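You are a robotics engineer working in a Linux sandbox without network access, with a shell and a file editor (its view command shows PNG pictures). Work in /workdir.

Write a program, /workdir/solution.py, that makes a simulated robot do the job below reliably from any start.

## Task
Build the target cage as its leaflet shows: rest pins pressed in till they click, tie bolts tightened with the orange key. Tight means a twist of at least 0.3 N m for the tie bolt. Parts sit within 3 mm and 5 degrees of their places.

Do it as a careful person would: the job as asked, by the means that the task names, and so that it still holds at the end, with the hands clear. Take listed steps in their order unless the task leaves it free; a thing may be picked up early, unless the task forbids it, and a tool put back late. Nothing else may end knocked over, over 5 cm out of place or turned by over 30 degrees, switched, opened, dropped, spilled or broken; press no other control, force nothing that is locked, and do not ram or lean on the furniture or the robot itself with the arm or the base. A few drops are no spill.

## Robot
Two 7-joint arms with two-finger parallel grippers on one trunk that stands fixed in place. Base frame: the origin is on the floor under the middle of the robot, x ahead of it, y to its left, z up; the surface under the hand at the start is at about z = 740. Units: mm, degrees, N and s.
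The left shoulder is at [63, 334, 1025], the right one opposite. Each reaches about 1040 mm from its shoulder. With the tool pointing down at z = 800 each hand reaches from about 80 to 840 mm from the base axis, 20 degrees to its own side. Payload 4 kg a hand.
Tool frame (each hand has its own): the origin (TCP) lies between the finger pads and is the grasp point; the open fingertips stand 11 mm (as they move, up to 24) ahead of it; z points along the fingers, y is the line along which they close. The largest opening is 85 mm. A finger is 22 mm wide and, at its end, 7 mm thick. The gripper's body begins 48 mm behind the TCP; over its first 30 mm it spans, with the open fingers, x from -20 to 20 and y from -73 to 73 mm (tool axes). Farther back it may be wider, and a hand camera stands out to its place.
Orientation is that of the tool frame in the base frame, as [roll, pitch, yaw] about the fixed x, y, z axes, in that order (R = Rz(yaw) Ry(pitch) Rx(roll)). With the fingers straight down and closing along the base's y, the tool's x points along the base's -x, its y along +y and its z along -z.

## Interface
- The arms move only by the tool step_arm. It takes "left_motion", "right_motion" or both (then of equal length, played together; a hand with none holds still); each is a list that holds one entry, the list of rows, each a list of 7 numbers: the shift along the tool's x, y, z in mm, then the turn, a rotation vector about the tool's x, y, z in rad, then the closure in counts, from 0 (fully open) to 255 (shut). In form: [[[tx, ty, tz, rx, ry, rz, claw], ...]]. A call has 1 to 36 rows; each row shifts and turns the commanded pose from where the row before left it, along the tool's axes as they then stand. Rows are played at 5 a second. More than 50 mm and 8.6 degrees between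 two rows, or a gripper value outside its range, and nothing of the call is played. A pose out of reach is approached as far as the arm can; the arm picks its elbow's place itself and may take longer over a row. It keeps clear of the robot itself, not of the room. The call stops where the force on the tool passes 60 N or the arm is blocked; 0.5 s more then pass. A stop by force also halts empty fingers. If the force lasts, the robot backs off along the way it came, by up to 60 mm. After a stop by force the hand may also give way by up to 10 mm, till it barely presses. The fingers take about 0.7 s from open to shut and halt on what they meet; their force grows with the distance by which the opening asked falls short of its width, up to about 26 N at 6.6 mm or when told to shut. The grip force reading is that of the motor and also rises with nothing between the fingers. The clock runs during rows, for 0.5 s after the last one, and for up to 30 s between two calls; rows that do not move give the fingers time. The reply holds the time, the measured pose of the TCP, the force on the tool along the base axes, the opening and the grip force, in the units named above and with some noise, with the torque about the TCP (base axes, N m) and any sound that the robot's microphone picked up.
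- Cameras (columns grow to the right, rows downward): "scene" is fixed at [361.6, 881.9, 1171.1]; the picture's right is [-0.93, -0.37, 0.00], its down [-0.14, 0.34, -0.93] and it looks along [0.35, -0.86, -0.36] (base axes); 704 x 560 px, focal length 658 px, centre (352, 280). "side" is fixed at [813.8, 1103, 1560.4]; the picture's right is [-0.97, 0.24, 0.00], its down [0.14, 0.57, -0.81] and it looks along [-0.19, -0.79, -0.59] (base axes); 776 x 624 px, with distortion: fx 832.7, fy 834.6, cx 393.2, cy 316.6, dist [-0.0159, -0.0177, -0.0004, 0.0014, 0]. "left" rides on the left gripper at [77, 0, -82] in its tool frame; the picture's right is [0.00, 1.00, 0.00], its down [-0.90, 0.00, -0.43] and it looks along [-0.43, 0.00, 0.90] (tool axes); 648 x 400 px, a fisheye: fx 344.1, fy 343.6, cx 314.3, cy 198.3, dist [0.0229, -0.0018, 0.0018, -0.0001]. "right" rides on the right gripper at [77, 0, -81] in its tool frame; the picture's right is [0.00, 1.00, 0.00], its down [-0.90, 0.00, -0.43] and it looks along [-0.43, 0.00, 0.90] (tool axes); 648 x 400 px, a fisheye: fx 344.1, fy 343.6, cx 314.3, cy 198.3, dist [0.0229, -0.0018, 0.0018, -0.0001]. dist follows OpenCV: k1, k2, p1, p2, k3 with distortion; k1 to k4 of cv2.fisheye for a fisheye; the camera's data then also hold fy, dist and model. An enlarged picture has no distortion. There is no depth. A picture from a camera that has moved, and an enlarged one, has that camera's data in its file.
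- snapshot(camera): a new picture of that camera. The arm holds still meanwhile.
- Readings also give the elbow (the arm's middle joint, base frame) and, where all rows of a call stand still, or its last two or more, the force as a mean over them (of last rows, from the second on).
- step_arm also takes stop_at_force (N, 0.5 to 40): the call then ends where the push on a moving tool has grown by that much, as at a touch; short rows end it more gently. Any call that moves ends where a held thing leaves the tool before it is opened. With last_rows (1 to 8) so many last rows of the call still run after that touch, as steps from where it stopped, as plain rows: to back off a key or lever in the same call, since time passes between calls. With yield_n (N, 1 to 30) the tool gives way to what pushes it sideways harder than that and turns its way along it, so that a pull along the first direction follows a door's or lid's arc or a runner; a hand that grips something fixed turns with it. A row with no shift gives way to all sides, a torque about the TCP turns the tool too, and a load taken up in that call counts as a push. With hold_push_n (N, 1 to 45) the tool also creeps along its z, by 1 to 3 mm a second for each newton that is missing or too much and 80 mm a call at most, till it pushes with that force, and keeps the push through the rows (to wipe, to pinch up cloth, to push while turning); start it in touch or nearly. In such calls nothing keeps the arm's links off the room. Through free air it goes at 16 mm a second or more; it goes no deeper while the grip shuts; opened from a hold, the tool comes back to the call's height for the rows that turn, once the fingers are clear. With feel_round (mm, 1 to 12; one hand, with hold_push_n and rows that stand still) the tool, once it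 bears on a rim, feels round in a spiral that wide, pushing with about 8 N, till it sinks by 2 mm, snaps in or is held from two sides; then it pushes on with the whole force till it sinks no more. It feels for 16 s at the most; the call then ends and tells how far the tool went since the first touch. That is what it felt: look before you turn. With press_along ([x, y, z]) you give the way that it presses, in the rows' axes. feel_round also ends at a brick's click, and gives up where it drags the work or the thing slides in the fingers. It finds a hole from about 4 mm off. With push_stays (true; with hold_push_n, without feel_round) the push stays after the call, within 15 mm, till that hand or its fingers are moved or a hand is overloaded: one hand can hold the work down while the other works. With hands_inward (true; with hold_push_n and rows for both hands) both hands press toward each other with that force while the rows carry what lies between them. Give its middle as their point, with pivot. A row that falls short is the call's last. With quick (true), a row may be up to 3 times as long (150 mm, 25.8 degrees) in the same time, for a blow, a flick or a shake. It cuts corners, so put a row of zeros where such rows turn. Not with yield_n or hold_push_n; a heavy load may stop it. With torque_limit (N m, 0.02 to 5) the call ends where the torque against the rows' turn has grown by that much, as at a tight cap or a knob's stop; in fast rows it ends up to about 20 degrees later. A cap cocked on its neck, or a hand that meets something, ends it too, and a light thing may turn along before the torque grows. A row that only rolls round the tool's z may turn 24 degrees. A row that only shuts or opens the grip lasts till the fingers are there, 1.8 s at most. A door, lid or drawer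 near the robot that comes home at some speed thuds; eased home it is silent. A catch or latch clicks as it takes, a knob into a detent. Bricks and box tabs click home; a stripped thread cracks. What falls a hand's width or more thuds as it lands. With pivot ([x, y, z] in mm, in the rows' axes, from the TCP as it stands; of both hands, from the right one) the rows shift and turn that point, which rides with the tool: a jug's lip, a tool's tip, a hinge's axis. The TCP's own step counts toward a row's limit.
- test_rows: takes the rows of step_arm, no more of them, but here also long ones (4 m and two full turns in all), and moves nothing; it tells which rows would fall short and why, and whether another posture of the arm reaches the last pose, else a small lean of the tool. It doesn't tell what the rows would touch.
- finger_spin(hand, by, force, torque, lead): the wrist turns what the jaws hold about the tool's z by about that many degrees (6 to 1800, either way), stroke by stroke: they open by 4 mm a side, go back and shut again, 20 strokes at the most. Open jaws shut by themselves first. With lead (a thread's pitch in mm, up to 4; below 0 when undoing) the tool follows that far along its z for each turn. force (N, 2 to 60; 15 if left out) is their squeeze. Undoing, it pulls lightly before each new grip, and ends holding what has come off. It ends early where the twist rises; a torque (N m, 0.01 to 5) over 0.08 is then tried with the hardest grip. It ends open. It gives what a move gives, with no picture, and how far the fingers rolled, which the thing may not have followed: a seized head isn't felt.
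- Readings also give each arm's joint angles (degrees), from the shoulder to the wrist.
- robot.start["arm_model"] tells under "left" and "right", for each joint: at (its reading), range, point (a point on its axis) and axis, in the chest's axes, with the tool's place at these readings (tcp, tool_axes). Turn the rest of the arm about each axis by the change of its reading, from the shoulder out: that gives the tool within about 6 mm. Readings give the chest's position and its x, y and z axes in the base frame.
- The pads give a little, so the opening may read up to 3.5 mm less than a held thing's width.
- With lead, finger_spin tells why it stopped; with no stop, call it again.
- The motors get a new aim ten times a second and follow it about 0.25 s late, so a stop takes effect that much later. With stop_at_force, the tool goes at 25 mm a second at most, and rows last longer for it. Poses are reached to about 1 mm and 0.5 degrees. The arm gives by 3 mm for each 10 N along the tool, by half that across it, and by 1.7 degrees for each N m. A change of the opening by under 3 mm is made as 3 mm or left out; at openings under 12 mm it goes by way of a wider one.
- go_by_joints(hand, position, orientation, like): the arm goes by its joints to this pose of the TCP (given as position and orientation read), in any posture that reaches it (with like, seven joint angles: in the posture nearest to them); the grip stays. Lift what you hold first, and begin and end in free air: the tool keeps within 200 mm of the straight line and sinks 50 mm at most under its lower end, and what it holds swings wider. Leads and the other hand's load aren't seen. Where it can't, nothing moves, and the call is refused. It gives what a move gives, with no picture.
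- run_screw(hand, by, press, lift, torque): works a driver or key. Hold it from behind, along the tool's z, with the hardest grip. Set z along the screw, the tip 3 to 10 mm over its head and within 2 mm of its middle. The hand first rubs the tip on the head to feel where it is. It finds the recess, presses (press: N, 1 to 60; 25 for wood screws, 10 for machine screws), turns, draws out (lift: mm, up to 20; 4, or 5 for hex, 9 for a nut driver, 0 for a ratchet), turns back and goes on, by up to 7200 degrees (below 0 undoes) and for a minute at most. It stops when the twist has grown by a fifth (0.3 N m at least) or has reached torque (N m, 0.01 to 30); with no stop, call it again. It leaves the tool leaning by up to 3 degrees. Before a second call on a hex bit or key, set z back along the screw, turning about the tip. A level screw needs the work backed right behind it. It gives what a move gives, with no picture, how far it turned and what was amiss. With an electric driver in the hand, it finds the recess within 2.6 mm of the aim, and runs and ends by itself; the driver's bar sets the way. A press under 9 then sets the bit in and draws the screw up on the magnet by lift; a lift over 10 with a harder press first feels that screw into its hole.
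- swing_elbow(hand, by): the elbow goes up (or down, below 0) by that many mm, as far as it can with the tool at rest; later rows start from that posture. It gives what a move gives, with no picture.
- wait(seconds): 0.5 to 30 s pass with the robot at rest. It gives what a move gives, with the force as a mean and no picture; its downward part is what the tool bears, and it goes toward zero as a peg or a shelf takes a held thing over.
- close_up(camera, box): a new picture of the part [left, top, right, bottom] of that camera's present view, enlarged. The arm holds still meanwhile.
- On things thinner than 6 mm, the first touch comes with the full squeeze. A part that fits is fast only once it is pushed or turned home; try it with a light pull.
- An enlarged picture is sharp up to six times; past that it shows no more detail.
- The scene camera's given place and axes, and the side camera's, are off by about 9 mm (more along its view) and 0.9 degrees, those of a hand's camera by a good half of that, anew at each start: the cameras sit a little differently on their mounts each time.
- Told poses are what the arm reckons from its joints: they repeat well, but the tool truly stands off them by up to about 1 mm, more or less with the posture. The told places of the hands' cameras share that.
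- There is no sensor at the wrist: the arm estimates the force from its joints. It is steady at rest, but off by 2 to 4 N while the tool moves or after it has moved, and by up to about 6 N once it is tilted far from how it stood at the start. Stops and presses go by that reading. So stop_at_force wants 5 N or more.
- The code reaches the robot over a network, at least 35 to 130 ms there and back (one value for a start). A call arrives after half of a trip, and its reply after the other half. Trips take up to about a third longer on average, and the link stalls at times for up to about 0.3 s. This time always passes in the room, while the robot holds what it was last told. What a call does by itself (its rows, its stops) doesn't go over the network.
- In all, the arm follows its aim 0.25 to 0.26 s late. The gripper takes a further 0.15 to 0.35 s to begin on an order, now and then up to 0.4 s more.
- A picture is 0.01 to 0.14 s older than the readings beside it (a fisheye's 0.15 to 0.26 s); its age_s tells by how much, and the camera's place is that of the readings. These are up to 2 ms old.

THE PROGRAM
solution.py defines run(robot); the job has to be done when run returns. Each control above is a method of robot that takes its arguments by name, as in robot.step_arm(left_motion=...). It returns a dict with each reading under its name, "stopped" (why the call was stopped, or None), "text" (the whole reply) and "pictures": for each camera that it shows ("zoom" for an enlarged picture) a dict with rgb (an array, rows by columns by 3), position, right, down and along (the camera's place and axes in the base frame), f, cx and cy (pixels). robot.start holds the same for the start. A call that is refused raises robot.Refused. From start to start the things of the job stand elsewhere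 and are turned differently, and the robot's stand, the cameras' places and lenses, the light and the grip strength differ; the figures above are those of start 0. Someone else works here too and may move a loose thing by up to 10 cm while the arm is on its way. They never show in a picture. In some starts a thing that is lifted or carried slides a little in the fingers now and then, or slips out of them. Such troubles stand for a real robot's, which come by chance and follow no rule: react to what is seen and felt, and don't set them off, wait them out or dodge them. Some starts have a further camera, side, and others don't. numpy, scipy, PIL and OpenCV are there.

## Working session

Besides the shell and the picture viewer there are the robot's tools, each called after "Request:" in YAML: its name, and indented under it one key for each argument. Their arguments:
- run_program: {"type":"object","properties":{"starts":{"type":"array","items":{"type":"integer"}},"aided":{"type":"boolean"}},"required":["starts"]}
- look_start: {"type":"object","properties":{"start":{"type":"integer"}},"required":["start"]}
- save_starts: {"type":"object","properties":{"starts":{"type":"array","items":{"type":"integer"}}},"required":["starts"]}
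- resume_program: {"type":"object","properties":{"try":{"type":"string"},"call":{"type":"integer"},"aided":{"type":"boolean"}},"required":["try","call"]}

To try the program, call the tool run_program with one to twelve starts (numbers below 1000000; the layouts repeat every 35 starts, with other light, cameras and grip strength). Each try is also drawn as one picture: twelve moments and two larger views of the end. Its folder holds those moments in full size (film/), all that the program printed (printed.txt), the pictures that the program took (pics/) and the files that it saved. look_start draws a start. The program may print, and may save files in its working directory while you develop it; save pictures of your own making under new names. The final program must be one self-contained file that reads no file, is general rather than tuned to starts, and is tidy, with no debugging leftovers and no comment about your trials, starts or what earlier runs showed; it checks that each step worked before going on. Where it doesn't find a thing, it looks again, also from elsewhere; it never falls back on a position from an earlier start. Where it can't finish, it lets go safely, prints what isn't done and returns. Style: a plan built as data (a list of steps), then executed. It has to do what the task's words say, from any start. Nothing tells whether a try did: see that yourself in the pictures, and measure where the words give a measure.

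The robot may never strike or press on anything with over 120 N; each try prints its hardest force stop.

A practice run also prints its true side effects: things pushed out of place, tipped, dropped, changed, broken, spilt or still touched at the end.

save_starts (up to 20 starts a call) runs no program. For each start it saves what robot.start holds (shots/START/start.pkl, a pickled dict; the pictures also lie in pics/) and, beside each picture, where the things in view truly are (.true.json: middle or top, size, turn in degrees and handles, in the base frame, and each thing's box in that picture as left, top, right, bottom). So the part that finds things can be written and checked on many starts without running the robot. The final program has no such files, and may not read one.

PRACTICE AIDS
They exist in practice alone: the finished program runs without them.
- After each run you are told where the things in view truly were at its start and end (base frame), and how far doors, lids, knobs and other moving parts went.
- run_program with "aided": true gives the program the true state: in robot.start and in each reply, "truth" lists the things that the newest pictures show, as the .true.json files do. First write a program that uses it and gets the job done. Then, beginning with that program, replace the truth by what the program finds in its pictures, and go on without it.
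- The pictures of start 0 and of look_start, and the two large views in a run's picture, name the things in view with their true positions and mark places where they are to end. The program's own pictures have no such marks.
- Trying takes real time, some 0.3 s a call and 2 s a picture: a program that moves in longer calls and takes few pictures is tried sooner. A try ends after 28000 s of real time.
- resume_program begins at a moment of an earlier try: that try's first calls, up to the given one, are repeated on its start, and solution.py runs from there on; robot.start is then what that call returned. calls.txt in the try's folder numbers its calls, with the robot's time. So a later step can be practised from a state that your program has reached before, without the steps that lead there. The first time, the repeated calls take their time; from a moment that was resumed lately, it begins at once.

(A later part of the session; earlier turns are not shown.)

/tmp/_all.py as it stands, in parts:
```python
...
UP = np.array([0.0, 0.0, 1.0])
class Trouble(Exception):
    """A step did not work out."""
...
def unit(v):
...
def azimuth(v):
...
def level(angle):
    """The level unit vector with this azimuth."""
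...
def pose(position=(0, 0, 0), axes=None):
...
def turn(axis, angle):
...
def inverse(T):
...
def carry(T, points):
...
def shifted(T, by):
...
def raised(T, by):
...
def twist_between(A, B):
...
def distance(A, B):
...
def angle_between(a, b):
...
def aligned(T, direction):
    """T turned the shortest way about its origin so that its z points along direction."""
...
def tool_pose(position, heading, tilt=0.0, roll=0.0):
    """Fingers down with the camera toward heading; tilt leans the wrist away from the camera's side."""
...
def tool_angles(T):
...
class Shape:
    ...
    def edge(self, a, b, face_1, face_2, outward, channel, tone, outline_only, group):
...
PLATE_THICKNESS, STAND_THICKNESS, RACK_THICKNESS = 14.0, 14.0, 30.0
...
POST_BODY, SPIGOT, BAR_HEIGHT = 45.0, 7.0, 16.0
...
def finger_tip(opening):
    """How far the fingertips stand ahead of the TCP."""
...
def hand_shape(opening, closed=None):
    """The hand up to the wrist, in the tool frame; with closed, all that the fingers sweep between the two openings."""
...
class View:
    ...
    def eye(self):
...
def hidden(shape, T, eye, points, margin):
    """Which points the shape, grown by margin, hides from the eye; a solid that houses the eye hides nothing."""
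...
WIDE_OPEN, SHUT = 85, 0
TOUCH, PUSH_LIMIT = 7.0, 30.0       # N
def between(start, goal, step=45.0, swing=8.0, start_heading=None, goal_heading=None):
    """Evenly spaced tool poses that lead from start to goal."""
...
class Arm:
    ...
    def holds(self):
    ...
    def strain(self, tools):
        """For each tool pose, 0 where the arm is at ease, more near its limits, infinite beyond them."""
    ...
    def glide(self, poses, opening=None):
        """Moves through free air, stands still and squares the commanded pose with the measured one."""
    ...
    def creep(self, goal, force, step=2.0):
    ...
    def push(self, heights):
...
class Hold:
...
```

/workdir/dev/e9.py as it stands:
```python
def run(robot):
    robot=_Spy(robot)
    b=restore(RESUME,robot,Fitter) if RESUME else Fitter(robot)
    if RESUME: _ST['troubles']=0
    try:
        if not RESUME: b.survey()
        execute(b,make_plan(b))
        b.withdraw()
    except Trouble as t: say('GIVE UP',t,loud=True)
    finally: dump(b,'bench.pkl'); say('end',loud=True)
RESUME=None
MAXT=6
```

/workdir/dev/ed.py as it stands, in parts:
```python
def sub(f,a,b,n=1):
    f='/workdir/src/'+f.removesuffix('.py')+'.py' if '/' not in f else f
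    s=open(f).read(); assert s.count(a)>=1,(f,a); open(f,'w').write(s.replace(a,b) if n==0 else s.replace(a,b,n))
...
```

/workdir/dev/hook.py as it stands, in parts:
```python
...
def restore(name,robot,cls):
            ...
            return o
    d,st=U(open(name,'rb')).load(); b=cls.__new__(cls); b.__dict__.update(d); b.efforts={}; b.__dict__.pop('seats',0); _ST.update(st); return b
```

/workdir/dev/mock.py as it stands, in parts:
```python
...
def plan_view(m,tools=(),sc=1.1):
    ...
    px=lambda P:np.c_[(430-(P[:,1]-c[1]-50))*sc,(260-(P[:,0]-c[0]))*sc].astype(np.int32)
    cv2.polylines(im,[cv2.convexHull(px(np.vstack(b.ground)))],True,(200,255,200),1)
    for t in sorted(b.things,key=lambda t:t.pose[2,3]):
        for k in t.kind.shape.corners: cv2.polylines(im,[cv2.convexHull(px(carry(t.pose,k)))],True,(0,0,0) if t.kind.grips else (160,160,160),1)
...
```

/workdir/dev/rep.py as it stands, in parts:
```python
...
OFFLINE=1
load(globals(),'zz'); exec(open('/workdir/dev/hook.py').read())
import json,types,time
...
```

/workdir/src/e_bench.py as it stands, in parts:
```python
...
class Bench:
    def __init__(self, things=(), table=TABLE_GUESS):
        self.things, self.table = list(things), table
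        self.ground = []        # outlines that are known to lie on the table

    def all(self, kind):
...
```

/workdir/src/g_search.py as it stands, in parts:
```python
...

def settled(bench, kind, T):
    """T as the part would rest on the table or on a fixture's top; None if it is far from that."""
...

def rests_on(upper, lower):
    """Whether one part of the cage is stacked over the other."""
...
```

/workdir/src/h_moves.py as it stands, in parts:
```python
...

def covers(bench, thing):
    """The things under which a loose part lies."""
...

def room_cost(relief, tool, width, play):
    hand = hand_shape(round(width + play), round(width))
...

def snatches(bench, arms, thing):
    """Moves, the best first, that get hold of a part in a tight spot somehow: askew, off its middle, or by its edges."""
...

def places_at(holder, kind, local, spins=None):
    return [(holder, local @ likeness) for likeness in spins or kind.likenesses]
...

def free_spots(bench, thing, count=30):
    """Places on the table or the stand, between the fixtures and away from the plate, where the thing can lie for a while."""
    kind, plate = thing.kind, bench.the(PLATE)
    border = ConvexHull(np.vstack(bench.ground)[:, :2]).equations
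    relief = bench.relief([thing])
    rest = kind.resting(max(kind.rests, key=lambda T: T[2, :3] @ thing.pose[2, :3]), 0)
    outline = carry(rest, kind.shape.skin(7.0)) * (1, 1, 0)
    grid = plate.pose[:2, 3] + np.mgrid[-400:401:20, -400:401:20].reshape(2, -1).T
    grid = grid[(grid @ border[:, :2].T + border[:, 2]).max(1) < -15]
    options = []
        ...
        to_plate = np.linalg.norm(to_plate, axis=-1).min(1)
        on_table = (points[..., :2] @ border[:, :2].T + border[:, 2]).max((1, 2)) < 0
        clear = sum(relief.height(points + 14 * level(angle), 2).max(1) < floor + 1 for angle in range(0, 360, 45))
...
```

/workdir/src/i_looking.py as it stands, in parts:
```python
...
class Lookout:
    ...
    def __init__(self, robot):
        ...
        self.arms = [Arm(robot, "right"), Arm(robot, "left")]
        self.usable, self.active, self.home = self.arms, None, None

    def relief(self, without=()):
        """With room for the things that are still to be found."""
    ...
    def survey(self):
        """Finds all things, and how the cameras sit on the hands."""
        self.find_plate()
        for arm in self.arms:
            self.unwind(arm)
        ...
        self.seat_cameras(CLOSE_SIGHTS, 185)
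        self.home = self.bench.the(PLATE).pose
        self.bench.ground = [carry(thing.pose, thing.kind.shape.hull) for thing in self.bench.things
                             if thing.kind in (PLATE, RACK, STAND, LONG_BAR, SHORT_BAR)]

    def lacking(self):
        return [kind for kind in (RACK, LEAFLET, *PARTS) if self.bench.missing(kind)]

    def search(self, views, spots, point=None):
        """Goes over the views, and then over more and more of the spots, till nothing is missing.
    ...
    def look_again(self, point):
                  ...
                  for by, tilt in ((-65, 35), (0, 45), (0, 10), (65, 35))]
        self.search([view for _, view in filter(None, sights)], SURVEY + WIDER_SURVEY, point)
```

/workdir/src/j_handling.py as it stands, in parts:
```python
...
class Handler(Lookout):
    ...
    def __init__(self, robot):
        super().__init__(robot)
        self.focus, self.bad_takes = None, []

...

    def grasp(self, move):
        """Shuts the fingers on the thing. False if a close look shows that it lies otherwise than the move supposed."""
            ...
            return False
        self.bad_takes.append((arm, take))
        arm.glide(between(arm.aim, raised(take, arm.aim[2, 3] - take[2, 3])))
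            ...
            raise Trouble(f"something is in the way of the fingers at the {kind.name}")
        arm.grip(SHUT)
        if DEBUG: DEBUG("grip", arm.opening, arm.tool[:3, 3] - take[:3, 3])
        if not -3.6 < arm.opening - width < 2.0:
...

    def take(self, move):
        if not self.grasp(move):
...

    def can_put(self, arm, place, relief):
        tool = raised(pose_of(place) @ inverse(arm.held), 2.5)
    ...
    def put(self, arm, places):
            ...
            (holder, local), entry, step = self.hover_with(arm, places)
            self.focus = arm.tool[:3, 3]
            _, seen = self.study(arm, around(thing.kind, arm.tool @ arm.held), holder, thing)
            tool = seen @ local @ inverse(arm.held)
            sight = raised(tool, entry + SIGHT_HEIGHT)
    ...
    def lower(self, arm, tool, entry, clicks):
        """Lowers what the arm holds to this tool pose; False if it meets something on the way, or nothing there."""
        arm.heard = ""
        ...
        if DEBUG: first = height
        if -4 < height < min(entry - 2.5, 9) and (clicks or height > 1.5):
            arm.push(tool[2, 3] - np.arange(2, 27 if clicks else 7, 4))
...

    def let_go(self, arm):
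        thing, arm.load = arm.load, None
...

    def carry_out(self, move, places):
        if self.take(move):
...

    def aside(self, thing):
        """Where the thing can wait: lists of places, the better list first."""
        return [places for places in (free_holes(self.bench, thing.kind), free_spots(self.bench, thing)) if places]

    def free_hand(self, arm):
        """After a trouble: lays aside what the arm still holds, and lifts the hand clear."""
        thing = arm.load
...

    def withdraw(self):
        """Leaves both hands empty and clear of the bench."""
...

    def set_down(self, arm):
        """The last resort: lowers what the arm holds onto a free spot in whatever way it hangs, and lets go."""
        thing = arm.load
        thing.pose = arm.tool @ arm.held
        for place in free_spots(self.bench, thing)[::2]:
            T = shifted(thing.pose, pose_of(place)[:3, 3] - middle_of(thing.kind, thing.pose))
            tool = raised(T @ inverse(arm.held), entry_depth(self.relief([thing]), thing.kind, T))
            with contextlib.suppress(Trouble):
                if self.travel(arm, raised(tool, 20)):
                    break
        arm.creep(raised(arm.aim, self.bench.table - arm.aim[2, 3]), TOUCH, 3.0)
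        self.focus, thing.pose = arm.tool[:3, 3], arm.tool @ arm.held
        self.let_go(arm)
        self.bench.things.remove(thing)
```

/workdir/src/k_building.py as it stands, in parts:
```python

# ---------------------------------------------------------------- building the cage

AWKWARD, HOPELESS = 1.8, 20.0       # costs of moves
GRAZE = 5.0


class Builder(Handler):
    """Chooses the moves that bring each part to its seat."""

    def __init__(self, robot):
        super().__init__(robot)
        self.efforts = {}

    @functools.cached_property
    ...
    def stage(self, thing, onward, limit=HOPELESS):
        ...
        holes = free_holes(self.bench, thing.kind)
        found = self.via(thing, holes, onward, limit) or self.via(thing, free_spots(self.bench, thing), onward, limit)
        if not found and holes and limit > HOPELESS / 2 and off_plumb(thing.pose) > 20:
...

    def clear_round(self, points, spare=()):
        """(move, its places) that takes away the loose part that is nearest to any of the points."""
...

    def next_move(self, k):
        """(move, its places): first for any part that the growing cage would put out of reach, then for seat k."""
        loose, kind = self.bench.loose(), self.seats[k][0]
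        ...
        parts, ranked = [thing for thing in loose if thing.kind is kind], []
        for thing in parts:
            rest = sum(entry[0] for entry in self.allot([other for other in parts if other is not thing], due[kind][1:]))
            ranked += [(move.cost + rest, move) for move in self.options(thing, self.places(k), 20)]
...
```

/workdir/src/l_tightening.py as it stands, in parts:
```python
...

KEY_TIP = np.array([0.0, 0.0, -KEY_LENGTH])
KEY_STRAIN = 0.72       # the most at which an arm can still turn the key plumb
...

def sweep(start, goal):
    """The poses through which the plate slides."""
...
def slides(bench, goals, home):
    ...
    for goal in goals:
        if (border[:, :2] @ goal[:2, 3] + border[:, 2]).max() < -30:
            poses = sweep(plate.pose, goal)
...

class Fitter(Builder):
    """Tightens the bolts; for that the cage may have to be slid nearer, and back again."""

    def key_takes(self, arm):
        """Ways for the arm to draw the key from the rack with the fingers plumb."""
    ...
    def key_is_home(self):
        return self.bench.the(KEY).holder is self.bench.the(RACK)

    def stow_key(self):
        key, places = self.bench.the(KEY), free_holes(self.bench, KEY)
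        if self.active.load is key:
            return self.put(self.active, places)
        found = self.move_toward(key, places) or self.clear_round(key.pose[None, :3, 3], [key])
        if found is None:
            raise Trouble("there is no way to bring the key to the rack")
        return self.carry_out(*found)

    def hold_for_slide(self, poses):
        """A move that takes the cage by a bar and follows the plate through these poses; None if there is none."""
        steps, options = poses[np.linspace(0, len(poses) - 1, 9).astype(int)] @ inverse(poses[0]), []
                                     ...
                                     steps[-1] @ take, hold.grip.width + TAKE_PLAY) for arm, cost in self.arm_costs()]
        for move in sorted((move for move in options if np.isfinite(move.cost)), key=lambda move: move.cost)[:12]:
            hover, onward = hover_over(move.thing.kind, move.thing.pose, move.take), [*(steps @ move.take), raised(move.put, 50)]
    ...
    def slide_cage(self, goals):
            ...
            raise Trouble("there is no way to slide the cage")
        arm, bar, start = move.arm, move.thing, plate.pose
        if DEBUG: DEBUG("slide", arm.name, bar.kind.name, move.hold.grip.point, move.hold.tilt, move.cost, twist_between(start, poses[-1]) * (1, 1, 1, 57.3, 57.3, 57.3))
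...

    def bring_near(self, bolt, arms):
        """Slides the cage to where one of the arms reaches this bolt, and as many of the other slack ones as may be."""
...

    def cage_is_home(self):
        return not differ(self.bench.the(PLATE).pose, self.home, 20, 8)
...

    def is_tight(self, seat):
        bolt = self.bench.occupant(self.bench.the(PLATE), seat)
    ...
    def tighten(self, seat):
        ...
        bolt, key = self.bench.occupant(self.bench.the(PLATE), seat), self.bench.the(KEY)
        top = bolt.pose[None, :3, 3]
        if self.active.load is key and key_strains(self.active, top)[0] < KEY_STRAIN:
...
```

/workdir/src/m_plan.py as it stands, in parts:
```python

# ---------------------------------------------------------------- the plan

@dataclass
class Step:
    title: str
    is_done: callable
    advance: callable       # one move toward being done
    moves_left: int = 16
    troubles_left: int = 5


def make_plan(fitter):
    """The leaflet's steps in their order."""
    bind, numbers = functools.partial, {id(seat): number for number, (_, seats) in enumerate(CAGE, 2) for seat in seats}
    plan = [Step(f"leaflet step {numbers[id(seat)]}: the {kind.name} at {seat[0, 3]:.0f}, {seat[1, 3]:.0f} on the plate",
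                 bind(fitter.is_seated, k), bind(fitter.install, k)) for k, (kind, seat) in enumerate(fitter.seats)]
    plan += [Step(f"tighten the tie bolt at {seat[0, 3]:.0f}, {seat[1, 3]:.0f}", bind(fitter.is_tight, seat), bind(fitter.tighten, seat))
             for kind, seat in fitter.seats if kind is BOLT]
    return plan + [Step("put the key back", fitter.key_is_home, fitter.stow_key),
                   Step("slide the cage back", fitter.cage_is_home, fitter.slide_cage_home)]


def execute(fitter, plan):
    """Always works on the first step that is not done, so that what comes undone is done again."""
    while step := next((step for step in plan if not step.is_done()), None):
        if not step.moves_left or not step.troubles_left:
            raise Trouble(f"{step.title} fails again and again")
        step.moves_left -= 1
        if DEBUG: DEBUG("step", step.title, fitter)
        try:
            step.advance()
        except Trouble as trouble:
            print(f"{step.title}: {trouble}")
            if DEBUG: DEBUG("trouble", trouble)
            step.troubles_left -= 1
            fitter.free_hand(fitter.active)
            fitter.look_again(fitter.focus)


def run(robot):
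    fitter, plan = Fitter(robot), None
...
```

```bash
cd /workdir; cp -r src dev/src_ctx7; cd dev; cat > p.py <<'EOF'
from ed import *
import os,re
S='/workdir/src/'
# ---- handling: small fixes
cut('j_handling','''        if -4 < height < min(entry - 2.5, 9) and (clicks''','''    def let_go''','''        kind = arm.load.kind
        if height < entry - 1 if clicks else 1.5 < height < min(entry - 2.5, 9) and kind is not BOLT:
            arm.push(tool[2, 3] - np.arange(2, 27 if clicks else 7, 4))
            height = arm.tool[2, 3] - tool[2, 3]
        if DEBUG: DEBUG("lower", entry, first, height, arm.tool[:2, 3] - tool[:2, 3], arm.force, arm.heard)
        self.check_load(arm)
        if kind is PIN:
            sunk_in_fingers = np.clip(height - entry - 0.5, 0, 5)
            arm.held = inverse(arm.tool) @ raised(arm.tool @ arm.held, -sunk_in_fingers)
        return "snap" in arm.heard if clicks else height < (8 if kind is BOLT and entry > 12 else SPIGOT / 2)

    def check_load(self, arm):
        if not arm.holds():
            raise Trouble(f"the {arm.load.kind.name} has left the fingers")

''')
sub('j_handling','''            self.focus = arm.tool[:3, 3]
            _, seen''','''            self.focus = arm.tool[:3, 3]
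            self.check_load(arm)
            _, seen''')
sub('j_handling','''meets something on the way, or nothing there."""''','''meets something on the way, or a pin does not click."""''')
cut('j_handling','''        self.bad_takes.append((arm, take))''','''        arm.grip(SHUT)
        if DEBUG: DEBUG("grip"''','''        self.reach_down(arm, take)
''')
sub('j_handling','''    def grasp(self, move):''','''    def reach_down(self, arm, tool):
        """Lowers the empty hand to this pose by feel; the pose counts as bad until it is struck off the list."""
        self.bad_takes.append((arm, tool))
        arm.glide(between(arm.aim, raised(tool, arm.aim[2, 3] - tool[2, 3])))
        if not arm.creep(tool, TOUCH + 1, 4.0) and arm.tool[2, 3] > tool[2, 3] + 1:
            if DEBUG: DEBUG("early", arm.reading["stopped"], arm.force, arm.tool[:3, 3] - tool[:3, 3])
            arm.rise(4)
            arm.creep(tool, TOUCH + 4, 3.0)
        if arm.tool[2, 3] > tool[2, 3] + 3:
            raise Trouble("something is in the way of the fingers")

    def grasp(self, move):''')
cut('j_handling','''    def take(self, move):''','''    def can_put''','''    def lift(self, arm):
        """Draws what the fingers hold clear of what it sits in; if it sticks, they leave it there."""
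        thing, start = arm.load, arm.aim
        depth = entry_depth(self.relief([thing]), thing.kind, thing.pose)
        if not arm.creep(raised(arm.tool, depth + 5), 20, 5.0):
            self.bad_takes.append((arm, start))
            arm.creep(start, TOUCH + 4, 5.0)
            self.let_go(arm)
            raise Trouble(f"the {thing.kind.name} does not come away")
        thing.local, thing.holder, thing.seated = thing.pose, None, False

    def take(self, move):
        if self.grasp(move):
            self.lift(move.arm)
        return move.arm.load is not None

''')
cut('j_handling','''    def set_down(self, arm):''',None,'''    def set_down(self, arm):
        """Lowers what the arm holds onto a free spot in whatever way it hangs, and lets go; it then has to be found anew."""
        thing, relief = arm.load, self.relief([arm.load])
        hanging = arm.tool @ arm.held
        for _, spot in free_spots(self.bench, Thing(thing.kind, hanging), relief):
            R = spot @ inverse(hanging)
            T = turn("z", azimuth((R[0, 0] + R[1, 1], R[1, 0] - R[0, 1]))) @ hanging
            T = shifted(T, middle_of(thing.kind, spot) - middle_of(thing.kind, T))
            tool = raised(T @ inverse(arm.held), entry_depth(relief, thing.kind, T))
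            if np.isfinite(room_cost(relief, raised(tool, 4), arm.opening, TAKE_PLAY) + arm.strain(tool[None])[0]) and \\
                    self.travel(arm, raised(tool, 30)):
                break
        arm.creep(raised(arm.aim, self.bench.table - arm.aim[2, 3]), TOUCH, 3.0)
        self.focus, thing.pose = arm.tool[:3, 3], arm.tool @ arm.held
        self.let_go(arm)
        self.bench.things.remove(thing)
        self.is_sure = False
''')
sub('j_handling','self.focus, self.bad_takes = None, []','self.focus, self.is_sure, self.bad_takes = None, True, []')
sub('j_handling','''free_spots(self.bench, thing)) if places]''','''self.spots_for(thing)) if places]

    def spots_for(self, thing):
        return free_spots(self.bench, thing, self.relief([thing]))''')
sub('j_handling','''    def withdraw(self):''','''    def take_stock(self):
        """After a surprise: frees the hand and finds out where things now are."""
        self.free_hand(self.active)
        self.look_again(self.focus)
        self.is_sure = True

    def withdraw(self):''')
sub('j_handling','"""After a trouble: lays aside','"""Lays aside')
sub('h_moves','def free_spots(bench, thing, count=30):','def free_spots(bench, thing, relief, count=30):')
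sub('h_moves','''    border = ConvexHull(np.vstack(bench.ground)[:, :2]).equations
    relief = bench.relief([thing])
''','')
sub('h_moves','''    grid = grid[(grid @ border[:, :2].T + border[:, 2]).max(1) < -15]''','''    grid = grid[bench.overhang(grid) < -15]''')
sub('h_moves','''(points[..., :2] @ border[:, :2].T + border[:, 2]).max((1, 2)) < 0''','''bench.overhang(points).max(1) < 0''')
sub('e_bench','''        self.ground = []        # outlines that are known to lie on the table
''','''        self.border = None      # the lines round all that is known to be table

    def overhang(self, points):
        """How far the points lie outside the border."""
        return (points[..., :2] @ self.border[:, :2].T + self.border[:, 2]).max(-1)
''')
cut('i_looking','''        self.home = self.bench.the(PLATE).pose
        self.bench.ground''','''    def lacking''','''        self.home = self.bench.the(PLATE).pose
        flat = [thing for thing in self.bench.things if thing.kind in (PLATE, RACK, STAND, LONG_BAR, SHORT_BAR)]
        self.bench.border = ConvexHull(np.vstack([carry(thing.pose, thing.kind.shape.hull)[:, :2] for thing in flat])).equations

    def has_surveyed(self):
        return self.bench.border is not None

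''')
sub('i_looking','''        self.find_plate()
''','''        self.bench = Bench()
        self.find_plate()
''')
s=open(S+'k_building.py').read().replace('free_spots(self.bench, thing)','self.spots_for(thing)'); open(S+'k_building.py','w').write(s)
EOF
python3 p.py; grep -n "ground" ../src/*.py; grep -n "ground" rep.py t45.py t60.py
```

```text
../src/c_vision.py:26:        ground = cv2.blur(cv2.morphologyEx(grey, cv2.MORPH_CLOSE, window), (9, 9))
../src/c_vision.py:27:        return [np.clip((0.75 - grey / (ground + 1)) / 0.25, 0, 1), np.clip((warm - np.median(warm) - 20) / 40, 0, 1)]
../src/j_handling.py:85:    """A shift from the sight by which the tip of a hanging bolt comes to be seen against a plain ground."""
../src/j_handling.py:88:    ground = eye + (rim - eye) * (bench.table + 1 - eye[2]) / (rim - eye)[:, 2:]
../src/j_handling.py:91:        clutter = sum(hidden(*body, eye + step, ground + step, 0).mean() for body in bench.screens([arm.load, bench.the(PLATE)]))
../src/l_tightening.py:37:    relief, border = bench.relief(bench.family(plate)), ConvexHull(np.vstack(bench.ground)[:, :2]).equations
```

```bash
cd /workdir/dev; cat > p.py <<'EOF'
from ed import *
import os,re
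S='/workdir/src/'
sub('j_handling','''    def __init__(self, robot):
        super().__init__(robot)
        self.focus, self.is_sure, self.bad_takes = None, True, []
''','''    def __init__(self, robot):
        super().__init__(robot)
        self.bad_takes = []
''')
sub('i_looking','''        self.usable, self.active, self.home = self.arms, None, None
''','''        self.usable, self.active, self.home = self.arms, None, None
        self.focus, self.is_sure = None, False      # where the work was last, and whether all is known since
''')
sub('i_looking','''for thing in flat])).equations
''','''for thing in flat])).equations
        self.is_sure = True
''')
sub('i_looking','''SURVEY + WIDER_SURVEY, point)
''','''SURVEY + WIDER_SURVEY, point)
        self.is_sure = True
''')
sub('j_handling','''        self.look_again(self.focus)
        self.is_sure = True
''','''        self.look_again(self.home[:3, 3] if self.focus is None else self.focus)
''')
# ---- choosing
os.rename(S+'k_building.py',S+'k_choosing.py')
sub('k_choosing','building the cage','choosing the next move')
sub('k_choosing','class Builder(Handler)','class Chooser(Handler)')
cut('k_choosing','''        for thing in parts:
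            if found := self.move_toward''',None,'''        return next(filter(None, (self.move_toward(thing, self.places(k)) for thing in parts)), None)
''')
sub('k_choosing','''then for seat k."""''','''then for seat k; or None."""''')
cut('k_choosing','''    def clear_round''','''    def next_move''','''    def last_effort(self, thing):
        """What it will cost to bring the thing to the last seat of its kind."""
        return max((self.effort(thing, k) for k, (kind, _) in enumerate(self.seats) if kind is thing.kind and
                    all(later is not kind for later, _ in self.seats[k + 1:])), default=0.0)

''')
sub('k_choosing','''        return max((self.effort(thing, k) for k, (kind, _) in enumerate(self.seats) if kind is thing.kind and
                    all(later is not kind for later, _ in self.seats[k + 1:])), default=0.0)
''','''        numbers = [k for k, (kind, _) in enumerate(self.seats) if kind is thing.kind]
        return self.effort(thing, numbers[-1]) if numbers else 0.0
''')
sub('k_choosing','GRAZE = 5.0\n','')
s=open(S+'l_tightening.py').read()
def part(a,b): i=s.index(a); return s[i:s.index(b,i) if b else None]
keyconst=part('KEY_TIP =','def sweep')
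sw=part('def sweep','class Fitter')
hold=part('    def hold_for_slide','    def bring_near')
near=part('    def bring_near','    def cage_is_home')
home=part('    def cage_is_home','    def is_tight')
keys=part('    def key_takes','    def hold_for_slide')
rest=part('    def is_tight',None)
os.remove(S+'l_tightening.py')
open(S+'l_sliding.py','w').write('''

# ---------------------------------------------------------------- sliding the cage

EASY_REACH = 2.2        # the cost of a posture in which a bar can still be put well


'''+sw+'''class Slider(Chooser):
    """Slides the cage over the table, to bring it within reach and back again."""

'''+hold+'''    def reach_costs(self, shifts):
        """For each shift of the plate, the cost of the posture for the bar that is then hardest to put."""
        costs = []
        for k, (kind, seat) in enumerate(self.seats):
            if kind in (LONG_BAR, SHORT_BAR):
                relief = Relief(self.bench.table, self.outlook(k).cage())
                tools = np.array([tool for hold, tool, _ in ways_to_take(kind, self.bench.the(PLATE).pose @ seat)
                                  if hold.grip.cost < 1.5 and room_cost(relief, tool, hold.grip.width, RELEASE_PLAY) < np.inf])
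                tools = np.array([pose(shift) for shift in shifts])[:, None] @ tools
                costs.append(np.min([posture_costs(arm, tools, 55).min(1) for arm in self.usable], 0))
        return np.max(costs, 0)

    def plate_is_in_reach(self):
        return any(thing.kind is not PIN for thing in self.bench.cage()) or np.isfinite(self.reach_costs(np.zeros((1, 3)))[0])

    def bring_plate_in_reach(self):
        shifts = np.array([length * level(angle) for length in range(10, 130, 10) for angle in np.arange(0.0, 360, 15)])
        costs = 2 * np.maximum(self.reach_costs(shifts), EASY_REACH) + np.linalg.norm(shifts, axis=1) / 50
        self.slide_cage([shifted(self.bench.the(PLATE).pose, shifts[k]) for k in np.argsort(costs)[:np.isfinite(costs).sum()]])

'''+home.rstrip()+'\n')
sub('l_sliding','''    relief, border = bench.relief(bench.family(plate)), ConvexHull(np.vstack(bench.ground)[:, :2]).equations''','''    relief = bench.relief(bench.family(plate))''')
sub('l_sliding','''(border[:, :2] @ goal[:2, 3] + border[:, 2]).max() < -30''','''bench.overhang(goal[:3, 3]) < -30''')
cut('l_sliding','''        """A move that takes the cage by a bar''','''        for move in sorted(''','''        """A move that takes the cage by a bar, or the bare plate by a pin, and follows these poses; None if there is none."""
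        steps, options = poses[np.linspace(0, len(poses) - 1, 9).astype(int)] @ inverse(poses[0]), []
        surroundings, cage = self.relief(self.bench.family(self.bench.the(PLATE))), self.bench.cage()
        for handle in [thing for thing in cage if thing.kind in (LONG_BAR, SHORT_BAR)] or cage:
            relief = self.relief([handle])
            for hold, take, _ in ways_to_take(handle.kind, handle.pose):
                room = room_cost(relief, take, hold.grip.width, TAKE_PLAY) + 3 * hold.grip.cost + np.linalg.norm(handle.local[:2, 3]) / 22
                if np.isfinite(room) and surroundings.gap(place_points(steps @ take, hand_points(40)), 1).min() > 0:
                    options += [Move(cost + room + posture_costs(arm, steps @ take, 50).max(), arm, handle, hold, take, None,
                                     steps[-1] @ take, hold.grip.width + TAKE_PLAY) for arm, cost in self.arm_costs()]
''')
t=open(S+'l_sliding.py').read(); i=t.index('        arm, bar, start'); j=t.index('    def reach_costs')
open(S+'l_sliding.py','w').write(t[:i]+re.sub(r'\bbar\b','handle',t[i:j])+t[j:])
open(S+'m_rescue.py','w').write('''

# ---------------------------------------------------------------- getting at parts in tight spots

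GRAZE = 5.0
SHOVE_FORCE = 12.0      # N


def inside(things, points, margin):
    """Which of the points lie in any of the things, grown by the margin."""
    found = np.zeros(len(points), bool)
    for thing in things:
        shape, local = thing.kind.shape, carry(inverse(thing.pose), points)
        for planes, middle, radius in zip(shape.solids, shape.middles, shape.radii):
            near = np.flatnonzero(np.linalg.norm(local - middle, axis=1) < radius + abs(margin))
            found[near] |= (local[near] @ planes[:, :3].T + planes[:, 3]).max(1) < margin
    return found


def gap_to(thing, points):
    """The least distance, as seen from above."""
    return np.linalg.norm((carry(thing.pose, thing.kind.shape.skin(7.0))[:, None] - points)[..., :2], axis=-1).min()


def free_runs(bench, thing):
    """For one level direction after another, the shifts by which the part can go that way and stay on the table."""
    points = carry(raised(thing.pose, 1.5), thing.kind.shape.skin(7.0))
    others = [other for other in bench.things if other is not thing and distance(other.pose, thing.pose) < 500]
    points = points[~inside(others, points, -1.0)]
    middle = points.mean(0)
    lengthwise = azimuth(np.linalg.svd((points - middle)[:, :2], full_matrices=False)[2][0])
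    for angle in (*range(0, 360, 15), -7, 7, 173, 187):
        shifts = np.arange(6.0, 200, 6)[:, None] * level(lengthwise + angle)
        barred = inside(others, (points + shifts[:, None]).reshape(-1, 3), -1.5).reshape(len(shifts), -1).any(1)
        barred |= bench.overhang(middle + shifts) > max(bench.overhang(middle), -15) + 15
        yield shifts[:np.argmax(np.r_[barred, True])]


def ways_out(bench, arms, thing):
    """Shifts, the shortest first, after which the part lies in the open; they go a little farther than need be."""
    kind, relief, found = thing.kind, bench.relief([thing]), []
    flat = laid_flat(kind, thing.pose)
    flat = raised(flat, bench.table - lowest(kind, flat))
    takes = [(tool, carry(tool, hand_shape(round(hold.grip.width + TAKE_PLAY), round(hold.grip.width)).hull))
             for hold, tool, _ in ways_to_take(kind, flat, (-20.0, 0.0, 25.0, 50.0))]
    tools, hands = (np.array(column) for column in zip(*takes))
    for shifts in filter(len, free_runs(bench, thing)):
        there = np.array([pose(shift) for shift in shifts])[:, None] @ tools
        reached = np.any([np.isfinite(posture_costs(arm, there, 60)) for arm, _ in arms], 0)
        roomy = np.any(reached & (relief.gap(hands + shifts[:, None, None], 1) > 0.8), 1)
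        first = next((k for k in np.flatnonzero(roomy) if not covers(bench, thing, shifts[k])), None)
        if first is not None:
            last = max(k for k in np.flatnonzero(roomy) if k <= first + 4)
            found.append((np.linalg.norm(shifts[first]) + 15 * (first + 4 - last), shifts[last]))
    return [shift for _, shift in sorted(found, key=lambda pair: pair[0])]


def snatches(bench, arms, thing, draws):
    """Moves, the best first, that get hold of a part somehow, askew or off its middle, and draw it by one of the shifts."""
    kind, T = thing.kind, thing.pose
    slopes = {grip: abs(T[2, :3] @ grip.across) for grip in kind.grips if not grip.headroom}
    least = {grip: min(slopes[other] for other in slopes if other.point == grip.point and other.width == grip.width) for grip in slopes}
    grips = [grip for grip in slopes if slopes[grip] <= min(least[grip], 0.72)]
    holds = [Hold(grip, way + skew, tilt, shift) for grip in grips for way in (90, -90) for tilt in TILTS[1::2]
             for skew in ((0, -20, 20, -40, 40) if grip.width < 30 else (0, -12, 12)) for shift in (0, -7, 7)]
    ways = [(hold, tool) for hold in holds if (tool := hold.tool(kind, T)) is not None]
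    if not ways:
        return
    awkward = np.array([hold.grip.cost + abs(abs(hold.way) - 90) / 15 + abs(hold.shift) / 10 + 4 * slopes[hold.grip] for hold, _ in ways])
    costs = np.array([cost + awkward + posture_costs(arm, np.array([tool for _, tool in ways]), 60) for arm, cost in arms])
    whole, relief = bench.relief(), bench.relief([thing])
    for flat in np.argsort(costs, axis=None)[:np.isfinite(costs).sum()]:
        a, w = np.unravel_index(flat, costs.shape)
        (hold, tool), width = ways[w], ways[w][0].grip.width
        if room_cost(relief, tool, width, NARROW_PLAY) == np.inf or not fits_in_hand(kind, inverse(tool) @ T):
            continue
        play = next((play for play in (7, 12, 18, 25, 35, 48) if width + play <= WIDE_OPEN and
                     whole.gap(carry(tool, hand_points(width + play)), 0) > 0), None)
        for draw in draws if play and room_cost(relief, tool, width, play) < np.inf else ():
            if relief.gap(place_points(sweep(tool, shifted(tool, draw)), hand_points(width)), 0).min() > 0.8:
                yield Move(costs[a, w], arms[a][0], thing, hold, tool, None, shifted(tool, draw), width + play)
                break


def shoves(bench, arms, thing):
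    """Moves, the best first, on which the shut fingers push the part out into the open."""
    skin = carry(thing.pose, thing.kind.shape.skin(3.0))
    middle, whole, relief, hand = skin.mean(0), bench.relief(), bench.relief([thing]), hand_points(SHUT)
    for shift in ways_out(bench, arms, thing):
        way, side, found = unit(shift), np.cross(UP, unit(shift)), []
        for off, quarter, tilt in itertools.product((0, -5, 5), range(4), (0, 25, -20, 45)):
            lane = skin[np.abs((skin - middle) @ side - off) < 13]
            tips = middle + off * side + way * (np.min((lane - middle) @ way) - 19)
            first = tool_pose(tips, azimuth(way) + 90 * quarter, tilt) @ pose((0, 0, -finger_tip(SHUT)))
            last = shifted(first, shift + 8 * way)
            sink = relief.gap(place_points(sweep(first, last), hand_shape(SHUT).hull), 0).min() - 2
            first, last = raised(first, -sink), raised(last, -sink)
            bite = np.max(lane[(lane - tips) @ way < 40, 2]) - (tips[2] - sink)
            if bite > 3 and whole.gap(carry(first, hand), 0) > 0 and relief.gap(place_points(sweep(first, last), hand), 0).min() > 0:
                cost = abs(off) / 5 + 4 / bite + abs(tilt) / 40 + 0.3 * (quarter % 2)
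                found += [Move(cost + more + posture_costs(arm, np.array([first, last]), 60).max(), arm, thing, None, first, None, last, SHUT)
                          for arm, more in arms]
        yield from sorted((move for move in found if np.isfinite(move.cost)), key=lambda move: move.cost)[:4]


class Rescuer(Slider):
    """Gets at parts that lie where the fingers can't take them in the usual way, as after a fall."""

    def can_try(self, move):
        return not self.is_bad(move) and \\
            self.can_reach(move.arm, raised(move.take, 45), move.opening, [move.take, move.put, raised(move.put, 60)])

    def go_down_to(self, move):
        self.focus = middle_of(move.thing.kind, move.thing.pose)
        self.go(move.arm, raised(move.take, 45), move.opening)
        self.reach_down(move.arm, move.take)

    def snatch(self, move):
        """Gets hold of the part, draws it out from under what covers it, and lays it down in the open."""
        arm, thing = move.arm, move.thing
        self.go_down_to(move)
        if arm.grip(SHUT) < 4:
            raise Trouble(f"the fingers did not get the {thing.kind.name}")
        arm.load, arm.held = thing, inverse(arm.tool) @ thing.pose
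        drawn = arm.play(between(arm.aim, raised(move.put, 1), 5), stop_at_force=SHOVE_FORCE)
        thing.pose = arm.tool @ arm.held
        if not drawn:
            self.let_go(arm)
            raise Trouble(f"the {thing.kind.name} does not come out")
        self.lift(arm)
        self.set_down(arm)

    def shove(self, move):
        arm = move.arm
        self.go_down_to(move)
        arm.play(between(arm.aim, raised(move.put, arm.aim[2, 3] - move.put[2, 3]), 5), stop_at_force=SHOVE_FORCE)
        arm.play([shifted(arm.aim, 4 * unit((move.take - move.put)[:3, 3]))])
        arm.rise(50)
        self.bench.things.remove(move.thing)
        self.focus, self.is_sure = (self.focus + arm.tool[:3, 3]) / 2, False

    def dislodge(self, thing):
        """Brings a part that lies loose out into the open, somehow; False if it finds no way."""
        bench, arms = self.bench, self.arm_costs()
        if thing.holder:
            return False
        draws = ways_out(bench, arms, thing) if covers(bench, thing) else [np.zeros(3)]
        for act, options in ((self.snatch, snatches(bench, arms, thing, draws)), (self.shove, shoves(bench, arms, thing))):
            if move := next(filter(self.can_try, itertools.islice(options, 25)), None):
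                if DEBUG: DEBUG("dislodge", act.__name__, thing.kind.name, thing.pose[:3, 3], move.cost, tool_angles(move.take), (move.put - move.take)[:3, 3])
                act(move)
                return True
        return False

    def clear_away(self, thing, points):
        """Takes the part to a stop that is well away from the points; False if it finds no way."""
        found = self.stage(thing, lambda there: min(self.last_effort(there), 8) + 4 * (gap_to(there, points) < 90))
        return self.carry_out(found) or self.dislodge(thing)

    def strays(self):
        """The loose parts that lie on or over the plate."""
        to_plate = inverse(self.bench.the(PLATE).pose)
        return [thing for thing in self.bench.loose()
                if np.any(np.all(np.abs(carry(to_plate @ thing.pose, thing.kind.shape.skin(7.0))[:, :2]) < (96, 51), 1))]

    def graze_leaflet(self, thing, places):
        """For a part that stands beside the leaflet: a move on which the hand may graze its edge."""
        leaflet = self.bench.the(LEAFLET)
        leaflet.pose = leaflet.pose @ pose((-GRAZE * np.sign(carry(inverse(leaflet.pose), thing.pose[:3, 3])[0]), 0, 0))
        return self.move_toward(thing, places)

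    def get_at(self, things, places):
        """When none of the things can be brought to the places: makes room round them, or round the places."""
        if any(self.dislodge(thing) for thing in things if not self.options(thing, self.spots_for(thing), 1)):
            return
        points = np.vstack([carry(thing.pose, thing.kind.shape.hull[::4]) for thing in things] + [pose_of(places[0])[:3, 3]])
        near = [thing for thing in self.bench.loose() if thing not in things and gap_to(thing, points) < 70 and
                (thing.kind is not KEY or not thing.holder)]
        if any(self.clear_away(thing, points) for thing in sorted(near, key=lambda thing: gap_to(thing, points))):
            return
        if not self.carry_out(self.graze_leaflet(things[0], places)) and not any(map(self.dislodge, things)):
            raise Trouble(f"there is no way to bring a {things[0].kind.name} to its place")
''')
open(S+'n_fitting.py','w').write('''

# ---------------------------------------------------------------- building and tightening

'''+keyconst+'''class Fitter(Rescuer):
    """Does the steps of the job, one move at a time."""

    def occupant(self, k):
        return self.bench.occupant(self.bench.the(PLATE), self.seats[k][1])

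    def is_seated(self, k):
        return self.occupant(k) is not None and self.occupant(k).seated

    def install(self, k):
        """One more move toward having a part home in seat k; what has fallen onto the plate goes first."""
        kind, places = self.seats[k][0], self.places(k)
        for stray in self.strays():
            if (stray.kind is kind and not self.occupant(k) and self.carry_out(self.move_toward(stray, places))) or \\
                    self.clear_away(stray, self.bench.the(PLATE).pose[None, :3, 3]):
                return
        if self.occupant(k):
            self.confirm(self.occupant(k), places)
        elif not self.carry_out(self.next_move(k)):
            self.get_at([thing for thing in self.bench.loose() if thing.kind is kind], places)

    def confirm(self, thing, places):
        """Looks from close by at a part that was merely found in its seat; a pin is set in anew, to hear it click."""
        plate, local = min(places, key=lambda place: np.linalg.norm(twist_between(place[1], thing.local)[3:]))
        move = next(filter(self.can_do, self.options(thing, [(plate, local)], 30)), None)
        if move is None:
            raise Trouble(f"the {thing.kind.name} in the cage is out of reach")
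        if thing.kind is PIN:
            self.carry_out((move, places))
        else:
            self.go(move.arm, hover_over(thing.kind, thing.pose, move.take), move.opening)
            self.inspect(move.arm, thing, local)

'''+keys+near+rest)
cut('n_fitting','''        if self.active.load is key:
            return self.put(self.active, places)''','''    def bring_near''','''        if self.active.load is key:
            self.put(self.active, places)
        elif not self.carry_out(self.move_toward(key, places)):
            self.get_at([key], places)

''')
cut('n_fitting','''    def is_tight(self, seat):''','''        top = bolt.pose[None''','''    def is_tight(self, k):
        return self.occupant(k) is not None and self.occupant(k).tight

    def tighten(self, k):
        """One more move toward having the bolt in seat k tight."""
        bolt, key = self.occupant(k), self.bench.the(KEY)
''')
sub('n_fitting','''        if not arm.holds():
            raise Trouble("the key has left the fingers")
''','''        self.check_load(arm)
''')
cut('j_handling','''    def carry_out(self, move, places):''','''    def aside''','''    def carry_out(self, choice):
        """Does a (move, the places that would do instead); False if there is no such choice."""
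        if not choice:
            return False
        move, places = choice
        if self.take(move):
            move.thing.stops += move.place[0] is not self.bench.the(PLATE) and move.thing.kind is not KEY
            self.put(move.arm, [move.place, *places])
        return True

''')
cut('h_moves','def snatches(','def places_at','')
cut('h_moves','def covers(','def room_cost','''def covers(bench, thing, shift=0.0):
    """The things under which a loose part lies, or would lie after a shift."""
    points, above = carry(raised(thing.pose, 3), thing.kind.shape.skin(7.0)) + shift, thing.pose[:3, 3] + 5000 * UP
    return [other for other in bench.things if other is not thing and not thing.holder and hidden(*other.body, above, points, -1.5).any()]


''')
cut('g_search','def settled(','def rests_on','''def laid_flat(kind, T):
    """T tipped into the nearest attitude in which the part can rest."""
    up = min((rest[2, :3] for rest in kind.rests), key=lambda up: angle_between(up, T[2, :3]))
    middle = pose(carry(T, kind.signs[0][1].hull.mean(0)))
    return middle @ inverse(aligned(np.eye(4), T[:3, :3] @ up)) @ inverse(middle) @ T


def settled(bench, kind, T):
    """T as the part would rest on the table or on a fixture's top; None if it is far from that."""
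    flat = laid_flat(kind, T)
    sunk = min((bench.table + z - lowest(kind, flat) for z in (0, PLATE_THICKNESS, RACK_THICKNESS)), key=abs)
    return raised(flat, sunk) if angle_between(flat[2, :3], T[2, :3]) < 12 and abs(sunk) < 5 else None


''')
os.remove(S+'m_plan.py')
open(S+'o_plan.py','w').write('''

# ---------------------------------------------------------------- the plan

@dataclass
class Step:
    title: str
    is_done: callable
    advance: callable       # one move toward being done
    moves_left: int = 20
    troubles_left: int = 6


def make_plan(fitter):
    """The leaflet's steps in their order, and what they need before and after."""
    def for_seats(title, is_done, advance, first, count):
        return [Step(f"{title} ({k + 1} of {count})", functools.partial(is_done, first + k), functools.partial(advance, first + k))
                for k in range(count)]

    return [
        Step("find all things", fitter.has_surveyed, fitter.survey, troubles_left=3),
        Step("take stock after a surprise", lambda: fitter.is_sure, fitter.take_stock, moves_left=60),
        *for_seats("press in a rest pin", fitter.is_seated, fitter.install, 0, 3),
        Step("bring the plate within reach", fitter.plate_is_in_reach, fitter.bring_plate_in_reach),
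        *for_seats("stand a lower post", fitter.is_seated, fitter.install, 3, 4),
        *for_seats("lay a long bar", fitter.is_seated, fitter.install, 7, 2),
        *for_seats("stand an upper post", fitter.is_seated, fitter.install, 9, 4),
        *for_seats("lay a short bar", fitter.is_seated, fitter.install, 13, 2),
        *for_seats("drop in a tie bolt", fitter.is_seated, fitter.install, 15, 4),
        *for_seats("tighten a tie bolt", fitter.is_tight, fitter.tighten, 15, 4),
        Step("put the key back", fitter.key_is_home, fitter.stow_key),
        Step("slide the cage back", fitter.cage_is_home, fitter.slide_cage_home),
    ]


def execute(fitter, plan):
    """Always works on the first step that is not done, so that what comes undone is done again; gives the steps left."""
    while step := next((step for step in plan if not step.is_done()), None):
        if not step.moves_left or not step.troubles_left:
            return [other for other in plan if not (fitter.has_surveyed() and other.is_done())]
        step.moves_left -= 1
        if DEBUG: DEBUG("step", step.title, fitter)
        try:
            step.advance()
        except (Trouble, fitter.robot.Refused) as trouble:
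            print(f"{step.title}: {trouble}")
            if DEBUG: DEBUG("trouble", trouble)
            step.troubles_left -= 1
            fitter.is_sure = False
    return []


def run(robot):
    fitter = Fitter(robot)
    left = execute(fitter, make_plan(fitter))
    fitter.withdraw()
    print("Not done: " + "; ".join(step.title for step in left) if left else "The cage is built and its bolts are tight.")
''')
sub('n_fitting','''        return self.bench.the(KEY).holder is self.bench.the(RACK)''','''        return any(key.holder is self.bench.the(RACK) for key in self.bench.all(KEY))''')
sub('/workdir/dev/hook.py',"b.__dict__.pop('seats',0);","b.__dict__.pop('seats',0); b.__dict__.setdefault('is_sure',True); b.bench.__dict__.setdefault('border',ConvexHull(np.vstack(b.bench.ground)[:,:2]).equations if getattr(b.bench,'ground',0) else None);")
sub('/workdir/dev/mock.py',"    cv2.polylines(im,[cv2.convexHull(px(np.vstack(b.ground)))],True,(200,255,200),1)\n","")
open('e9.py','w').write('''def run(robot):
    robot=_Spy(robot)
    b=restore(RESUME,robot,Fitter) if RESUME else Fitter(robot)
    if RESUME: _ST['troubles']=0
    try:
        left=execute(b,make_plan(b))
        if left: say('GIVE UP',left[0].title,loud=True)
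        b.withdraw()
    except Trouble as t: say('GIVE UP',t,loud=True)
    finally: dump(b,'bench.pkl'); say('end',loud=True)
RESUME=None
MAXT=14
''')
EOF
python3 p.py; cd ..; dev/b.sh e9; cat dev/rep.py | head -30; cat src/z_debug.py; ls runs | sed 's/_start.*//' | uniq -c | tail -8; ls runs | grep -E "^02[1-4]"
```

```text
from tools import *
import lay
OFFLINE=1
load(globals(),'zz'); exec(open('/workdir/dev/hook.py').read())
import json,types,time
from PIL import Image
def pic(f):
    d=json.load(open(f[:-4]+'.json')); d['rgb']=np.array(Image.open(f).convert('RGB')); return d
class Run:
    def __init__(s,d,name='bench.pkl'):
        s.d=sorted(glob.glob(f'/workdir/runs/{d}'+('' if 'start' in d else '*')))[0]; s.n=int(s.d.split('start')[1])
        s.L=restore(s.d+'/'+name,None,Fitter); s.b=s.L.bench; s.arms={a.name:a for a in s.L.arms}
        st=[f for f in (s.d+'/bench.pkl',) if os.path.exists(f)]
        if st and name!='bench.pkl': restore(st[0],None,Lookout)
        s.views=list(_ST['views'])
        fs=[f for f in sorted(glob.glob(s.d+'/pics/*.png'),key=lambda f:int(os.path.basename(f).split('_')[0])) if not os.path.basename(f).startswith('000')]
        s.files=[None]*(len(s.views)-len(fs))+fs
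    def view(s,k):
        name,cam,tool,op,c=s.views[k]; p=pic(s.files[k]); v=View(p,cam,[(hand_shape(round(op)),tool)]); v.rgb=p['rgb']; v.tool=tool; v.arm=s.arms[name]; return v
    def show(s,ks,cols=2,scale=1,out='/workdir/v/a.png',more=(),things=True):
        ims=[]
        for k in ks:
            v=s.view(k); im=np.ascontiguousarray(v.rgb[...,::-1])
            for t in s.b.things*things:
                if t.kind is not UNSEEN: im=overlay(v,[t.body],s.b.screens([t]),im=im)
            if more: im=overlay(v,more,im=im)
            cv2.putText(im,str(k),(5,25),0,.8,(255,0,255),2); ims.append(im)
        mont(ims,out,cols,scale)
    def table(s):
        for t in s.b.things: print('%-10s'%t.kind.name,t.pose[:3,3].round(1),'yaw %.0f lean %.0f'%(yaw_of(t.pose),lean(t.pose)),t.holder.kind.name if t.holder else '')

DEBUG = None
      1 017
      4 018
      4 019
     12 020
      8 021
      1 022
     10 023
     12 024
021_start0
021_start1
021_start12
021_start24
021_start3
021_start33
021_start7
021_start9
022_start1
023_start35
023_start36
023_start37
023_start38
023_start44
023_start52
023_start59
023_start63
023_start68
023_start69
024_start10
024_start11
024_start13
024_start14
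024_start16
024_start19
024_start21
024_start22
024_start23
024_start26
024_start4
024_start8
```

```bash
cd /workdir; time dev/mk.sh 0 019_start{42,24,3,1} 018_start0 020_start{2,5,6,9,12,15,17,18,20,28,33} 024_start{10,11,13,14,16,19,21,22,23,26,4,8}
```

```text
019_start42 ok moves 23 slides [] worst 1.9 cpu 13 slowest 4
Traceback (most recent call last):
  File "/workdir/dev/mock.py", line 59, in <module>
    ims=[plan_view(mock(d,'first',loud=int(sys.argv[1])),sc=0.75) for d in sys.argv[2:]]
                   ~~~~^^^^^^^^^^^^^^^^^^^^^^^^^^^^^^^^^
  File "/workdir/dev/mock.py", line 46, in mock
    step.moves_left-=1; t1=time.process_time(); step.advance(); slow=max(slow,time.process_time()-t1)
                                                ~~~~~~~~~~~~^^
  File "/tmp/_all.py", line 2239, in take_stock
    self.look_again(self.home[:3, 3] if self.focus is None else self.focus)
    ~~~~~~~~~~~~~~~^^^^^^^^^^^^^^^^^^^^^^^^^^^^^^^^^^^^^^^^^^^^^^^^^^^^^^^^
  File "/tmp/_all.py", line 1880, in look_again
    self.search([view for _, view in filter(None, sights)], SURVEY + WIDER_SURVEY, point)
    ~~~~~~~~~~~^^^^^^^^^^^^^^^^^^^^^^^^^^^^^^^^^^^^^^^^^^^^^^^^^^^^^^^^^^^^^^^^^^^^^^^^^^
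  File "/tmp/_all.py", line 1860, in search
    review(self.bench, views, self.bench_frame(), False)
    ~~~~~~^^^^^^^^^^^^^^^^^^^^^^^^^^^^^^^^^^^^^^^^^^^^^^
  File "<string>", line 39, in review
  File "/tmp/_all.py", line 1460, in review
    find_tray(bench, views)
    ~~~~~~~~~^^^^^^^^^^^^^^
  File "/tmp/_all.py", line 1351, in find_tray
    fits = [recognise(TRAY, [guess], views, bench.screens(), spread(8, 0.3, 0.1, 3), 8.0) for guess in guesses]
            ~~~~~~~~~^^^^^^^^^^^^^^^^^^^^^^^^^^^^^^^^^^^^^^^^^^^^^^^^^^^^^^^^^^^^^^^^^^^^
  File "/tmp/_all.py", line 1288, in recognise
    views, shape = best_views(views, kind, guesses[0], screens)[:3], shape or kind.shape
                   ~~~~~~~~~~^^^^^^^^^^^^^^^^^^^^^^^^^^^^^^^^^^
  File "/tmp/_all.py", line 1279, in best_views
    shown = view.inside(view.project(points), 5)
            ^^^^^^^^^^^
AttributeError: 'NoneType' object has no attribute 'inside'
Traceback (most recent call last):
  File "/workdir/dev/mock.py", line 59, in <module>
    ims=[plan_view(mock(d,'first',loud=int(sys.argv[1])),sc=0.75) for d in sys.argv[2:]]
                   ~~~~^^^^^^^^^^^^^^^^^^^^^^^^^^^^^^^^^
  File "/workdir/dev/mock.py", line 46, in mock
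    step.moves_left-=1; t1=time.process_time(); step.advance(); slow=max(slow,time.process_time()-t1)
                                                ~~~~~~~~~~~~^^
  File "/tmp/_all.py", line 2239, in take_stock
    self.look_again(self.home[:3, 3] if self.focus is None else self.focus)
    ~~~~~~~~~~~~~~~^^^^^^^^^^^^^^^^^^^^^^^^^^^^^^^^^^^^^^^^^^^^^^^^^^^^^^^^
  File "/tmp/_all.py", line 1880, in look_again
    self.search([view for _, view in filter(None, sights)], SURVEY + WIDER_SURVEY, point)
    ~~~~~~~~~~~^^^^^^^^^^^^^^^^^^^^^^^^^^^^^^^^^^^^^^^^^^^^^^^^^^^^^^^^^^^^^^^^^^^^^^^^^^
  File "/tmp/_all.py", line 1860, in search
    review(self.bench, views, self.bench_frame(), False)
    ~~~~~~^^^^^^^^^^^^^^^^^^^^^^^^^^^^^^^^^^^^^^^^^^^^^^
  File "<string>", line 39, in review
  File "/tmp/_all.py", line 1460, in review
    find_tray(bench, views)
    ~~~~~~~~~^^^^^^^^^^^^^^
  File "/tmp/_all.py", line 1351, in find_tray
    fits = [recognise(TRAY, [guess], views, bench.screens(), spread(8, 0.3, 0.1, 3), 8.0) for guess in guesses]
            ~~~~~~~~~^^^^^^^^^^^^^^^^^^^^^^^^^^^^^^^^^^^^^^^^^^^^^^^^^^^^^^^^^^^^^^^^^^^^
  File "/tmp/_all.py", line 1288, in recognise
    views, shape = best_views(views, kind, guesses[0], screens)[:3], shape or kind.shape
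                   ~~~~~~~~~~^^^^^^^^^^^^^^^^^^^^^^^^^^^^^^^^^^
  File "/tmp/_all.py", line 1279, in best_views
    shown = view.inside(view.project(points), 5)
            ^^^^^^^^^^^
AttributeError: 'NoneType' object has no attribute 'inside'
real	0m33.815s
user	0m56.475s
sys	0m0.963s
```

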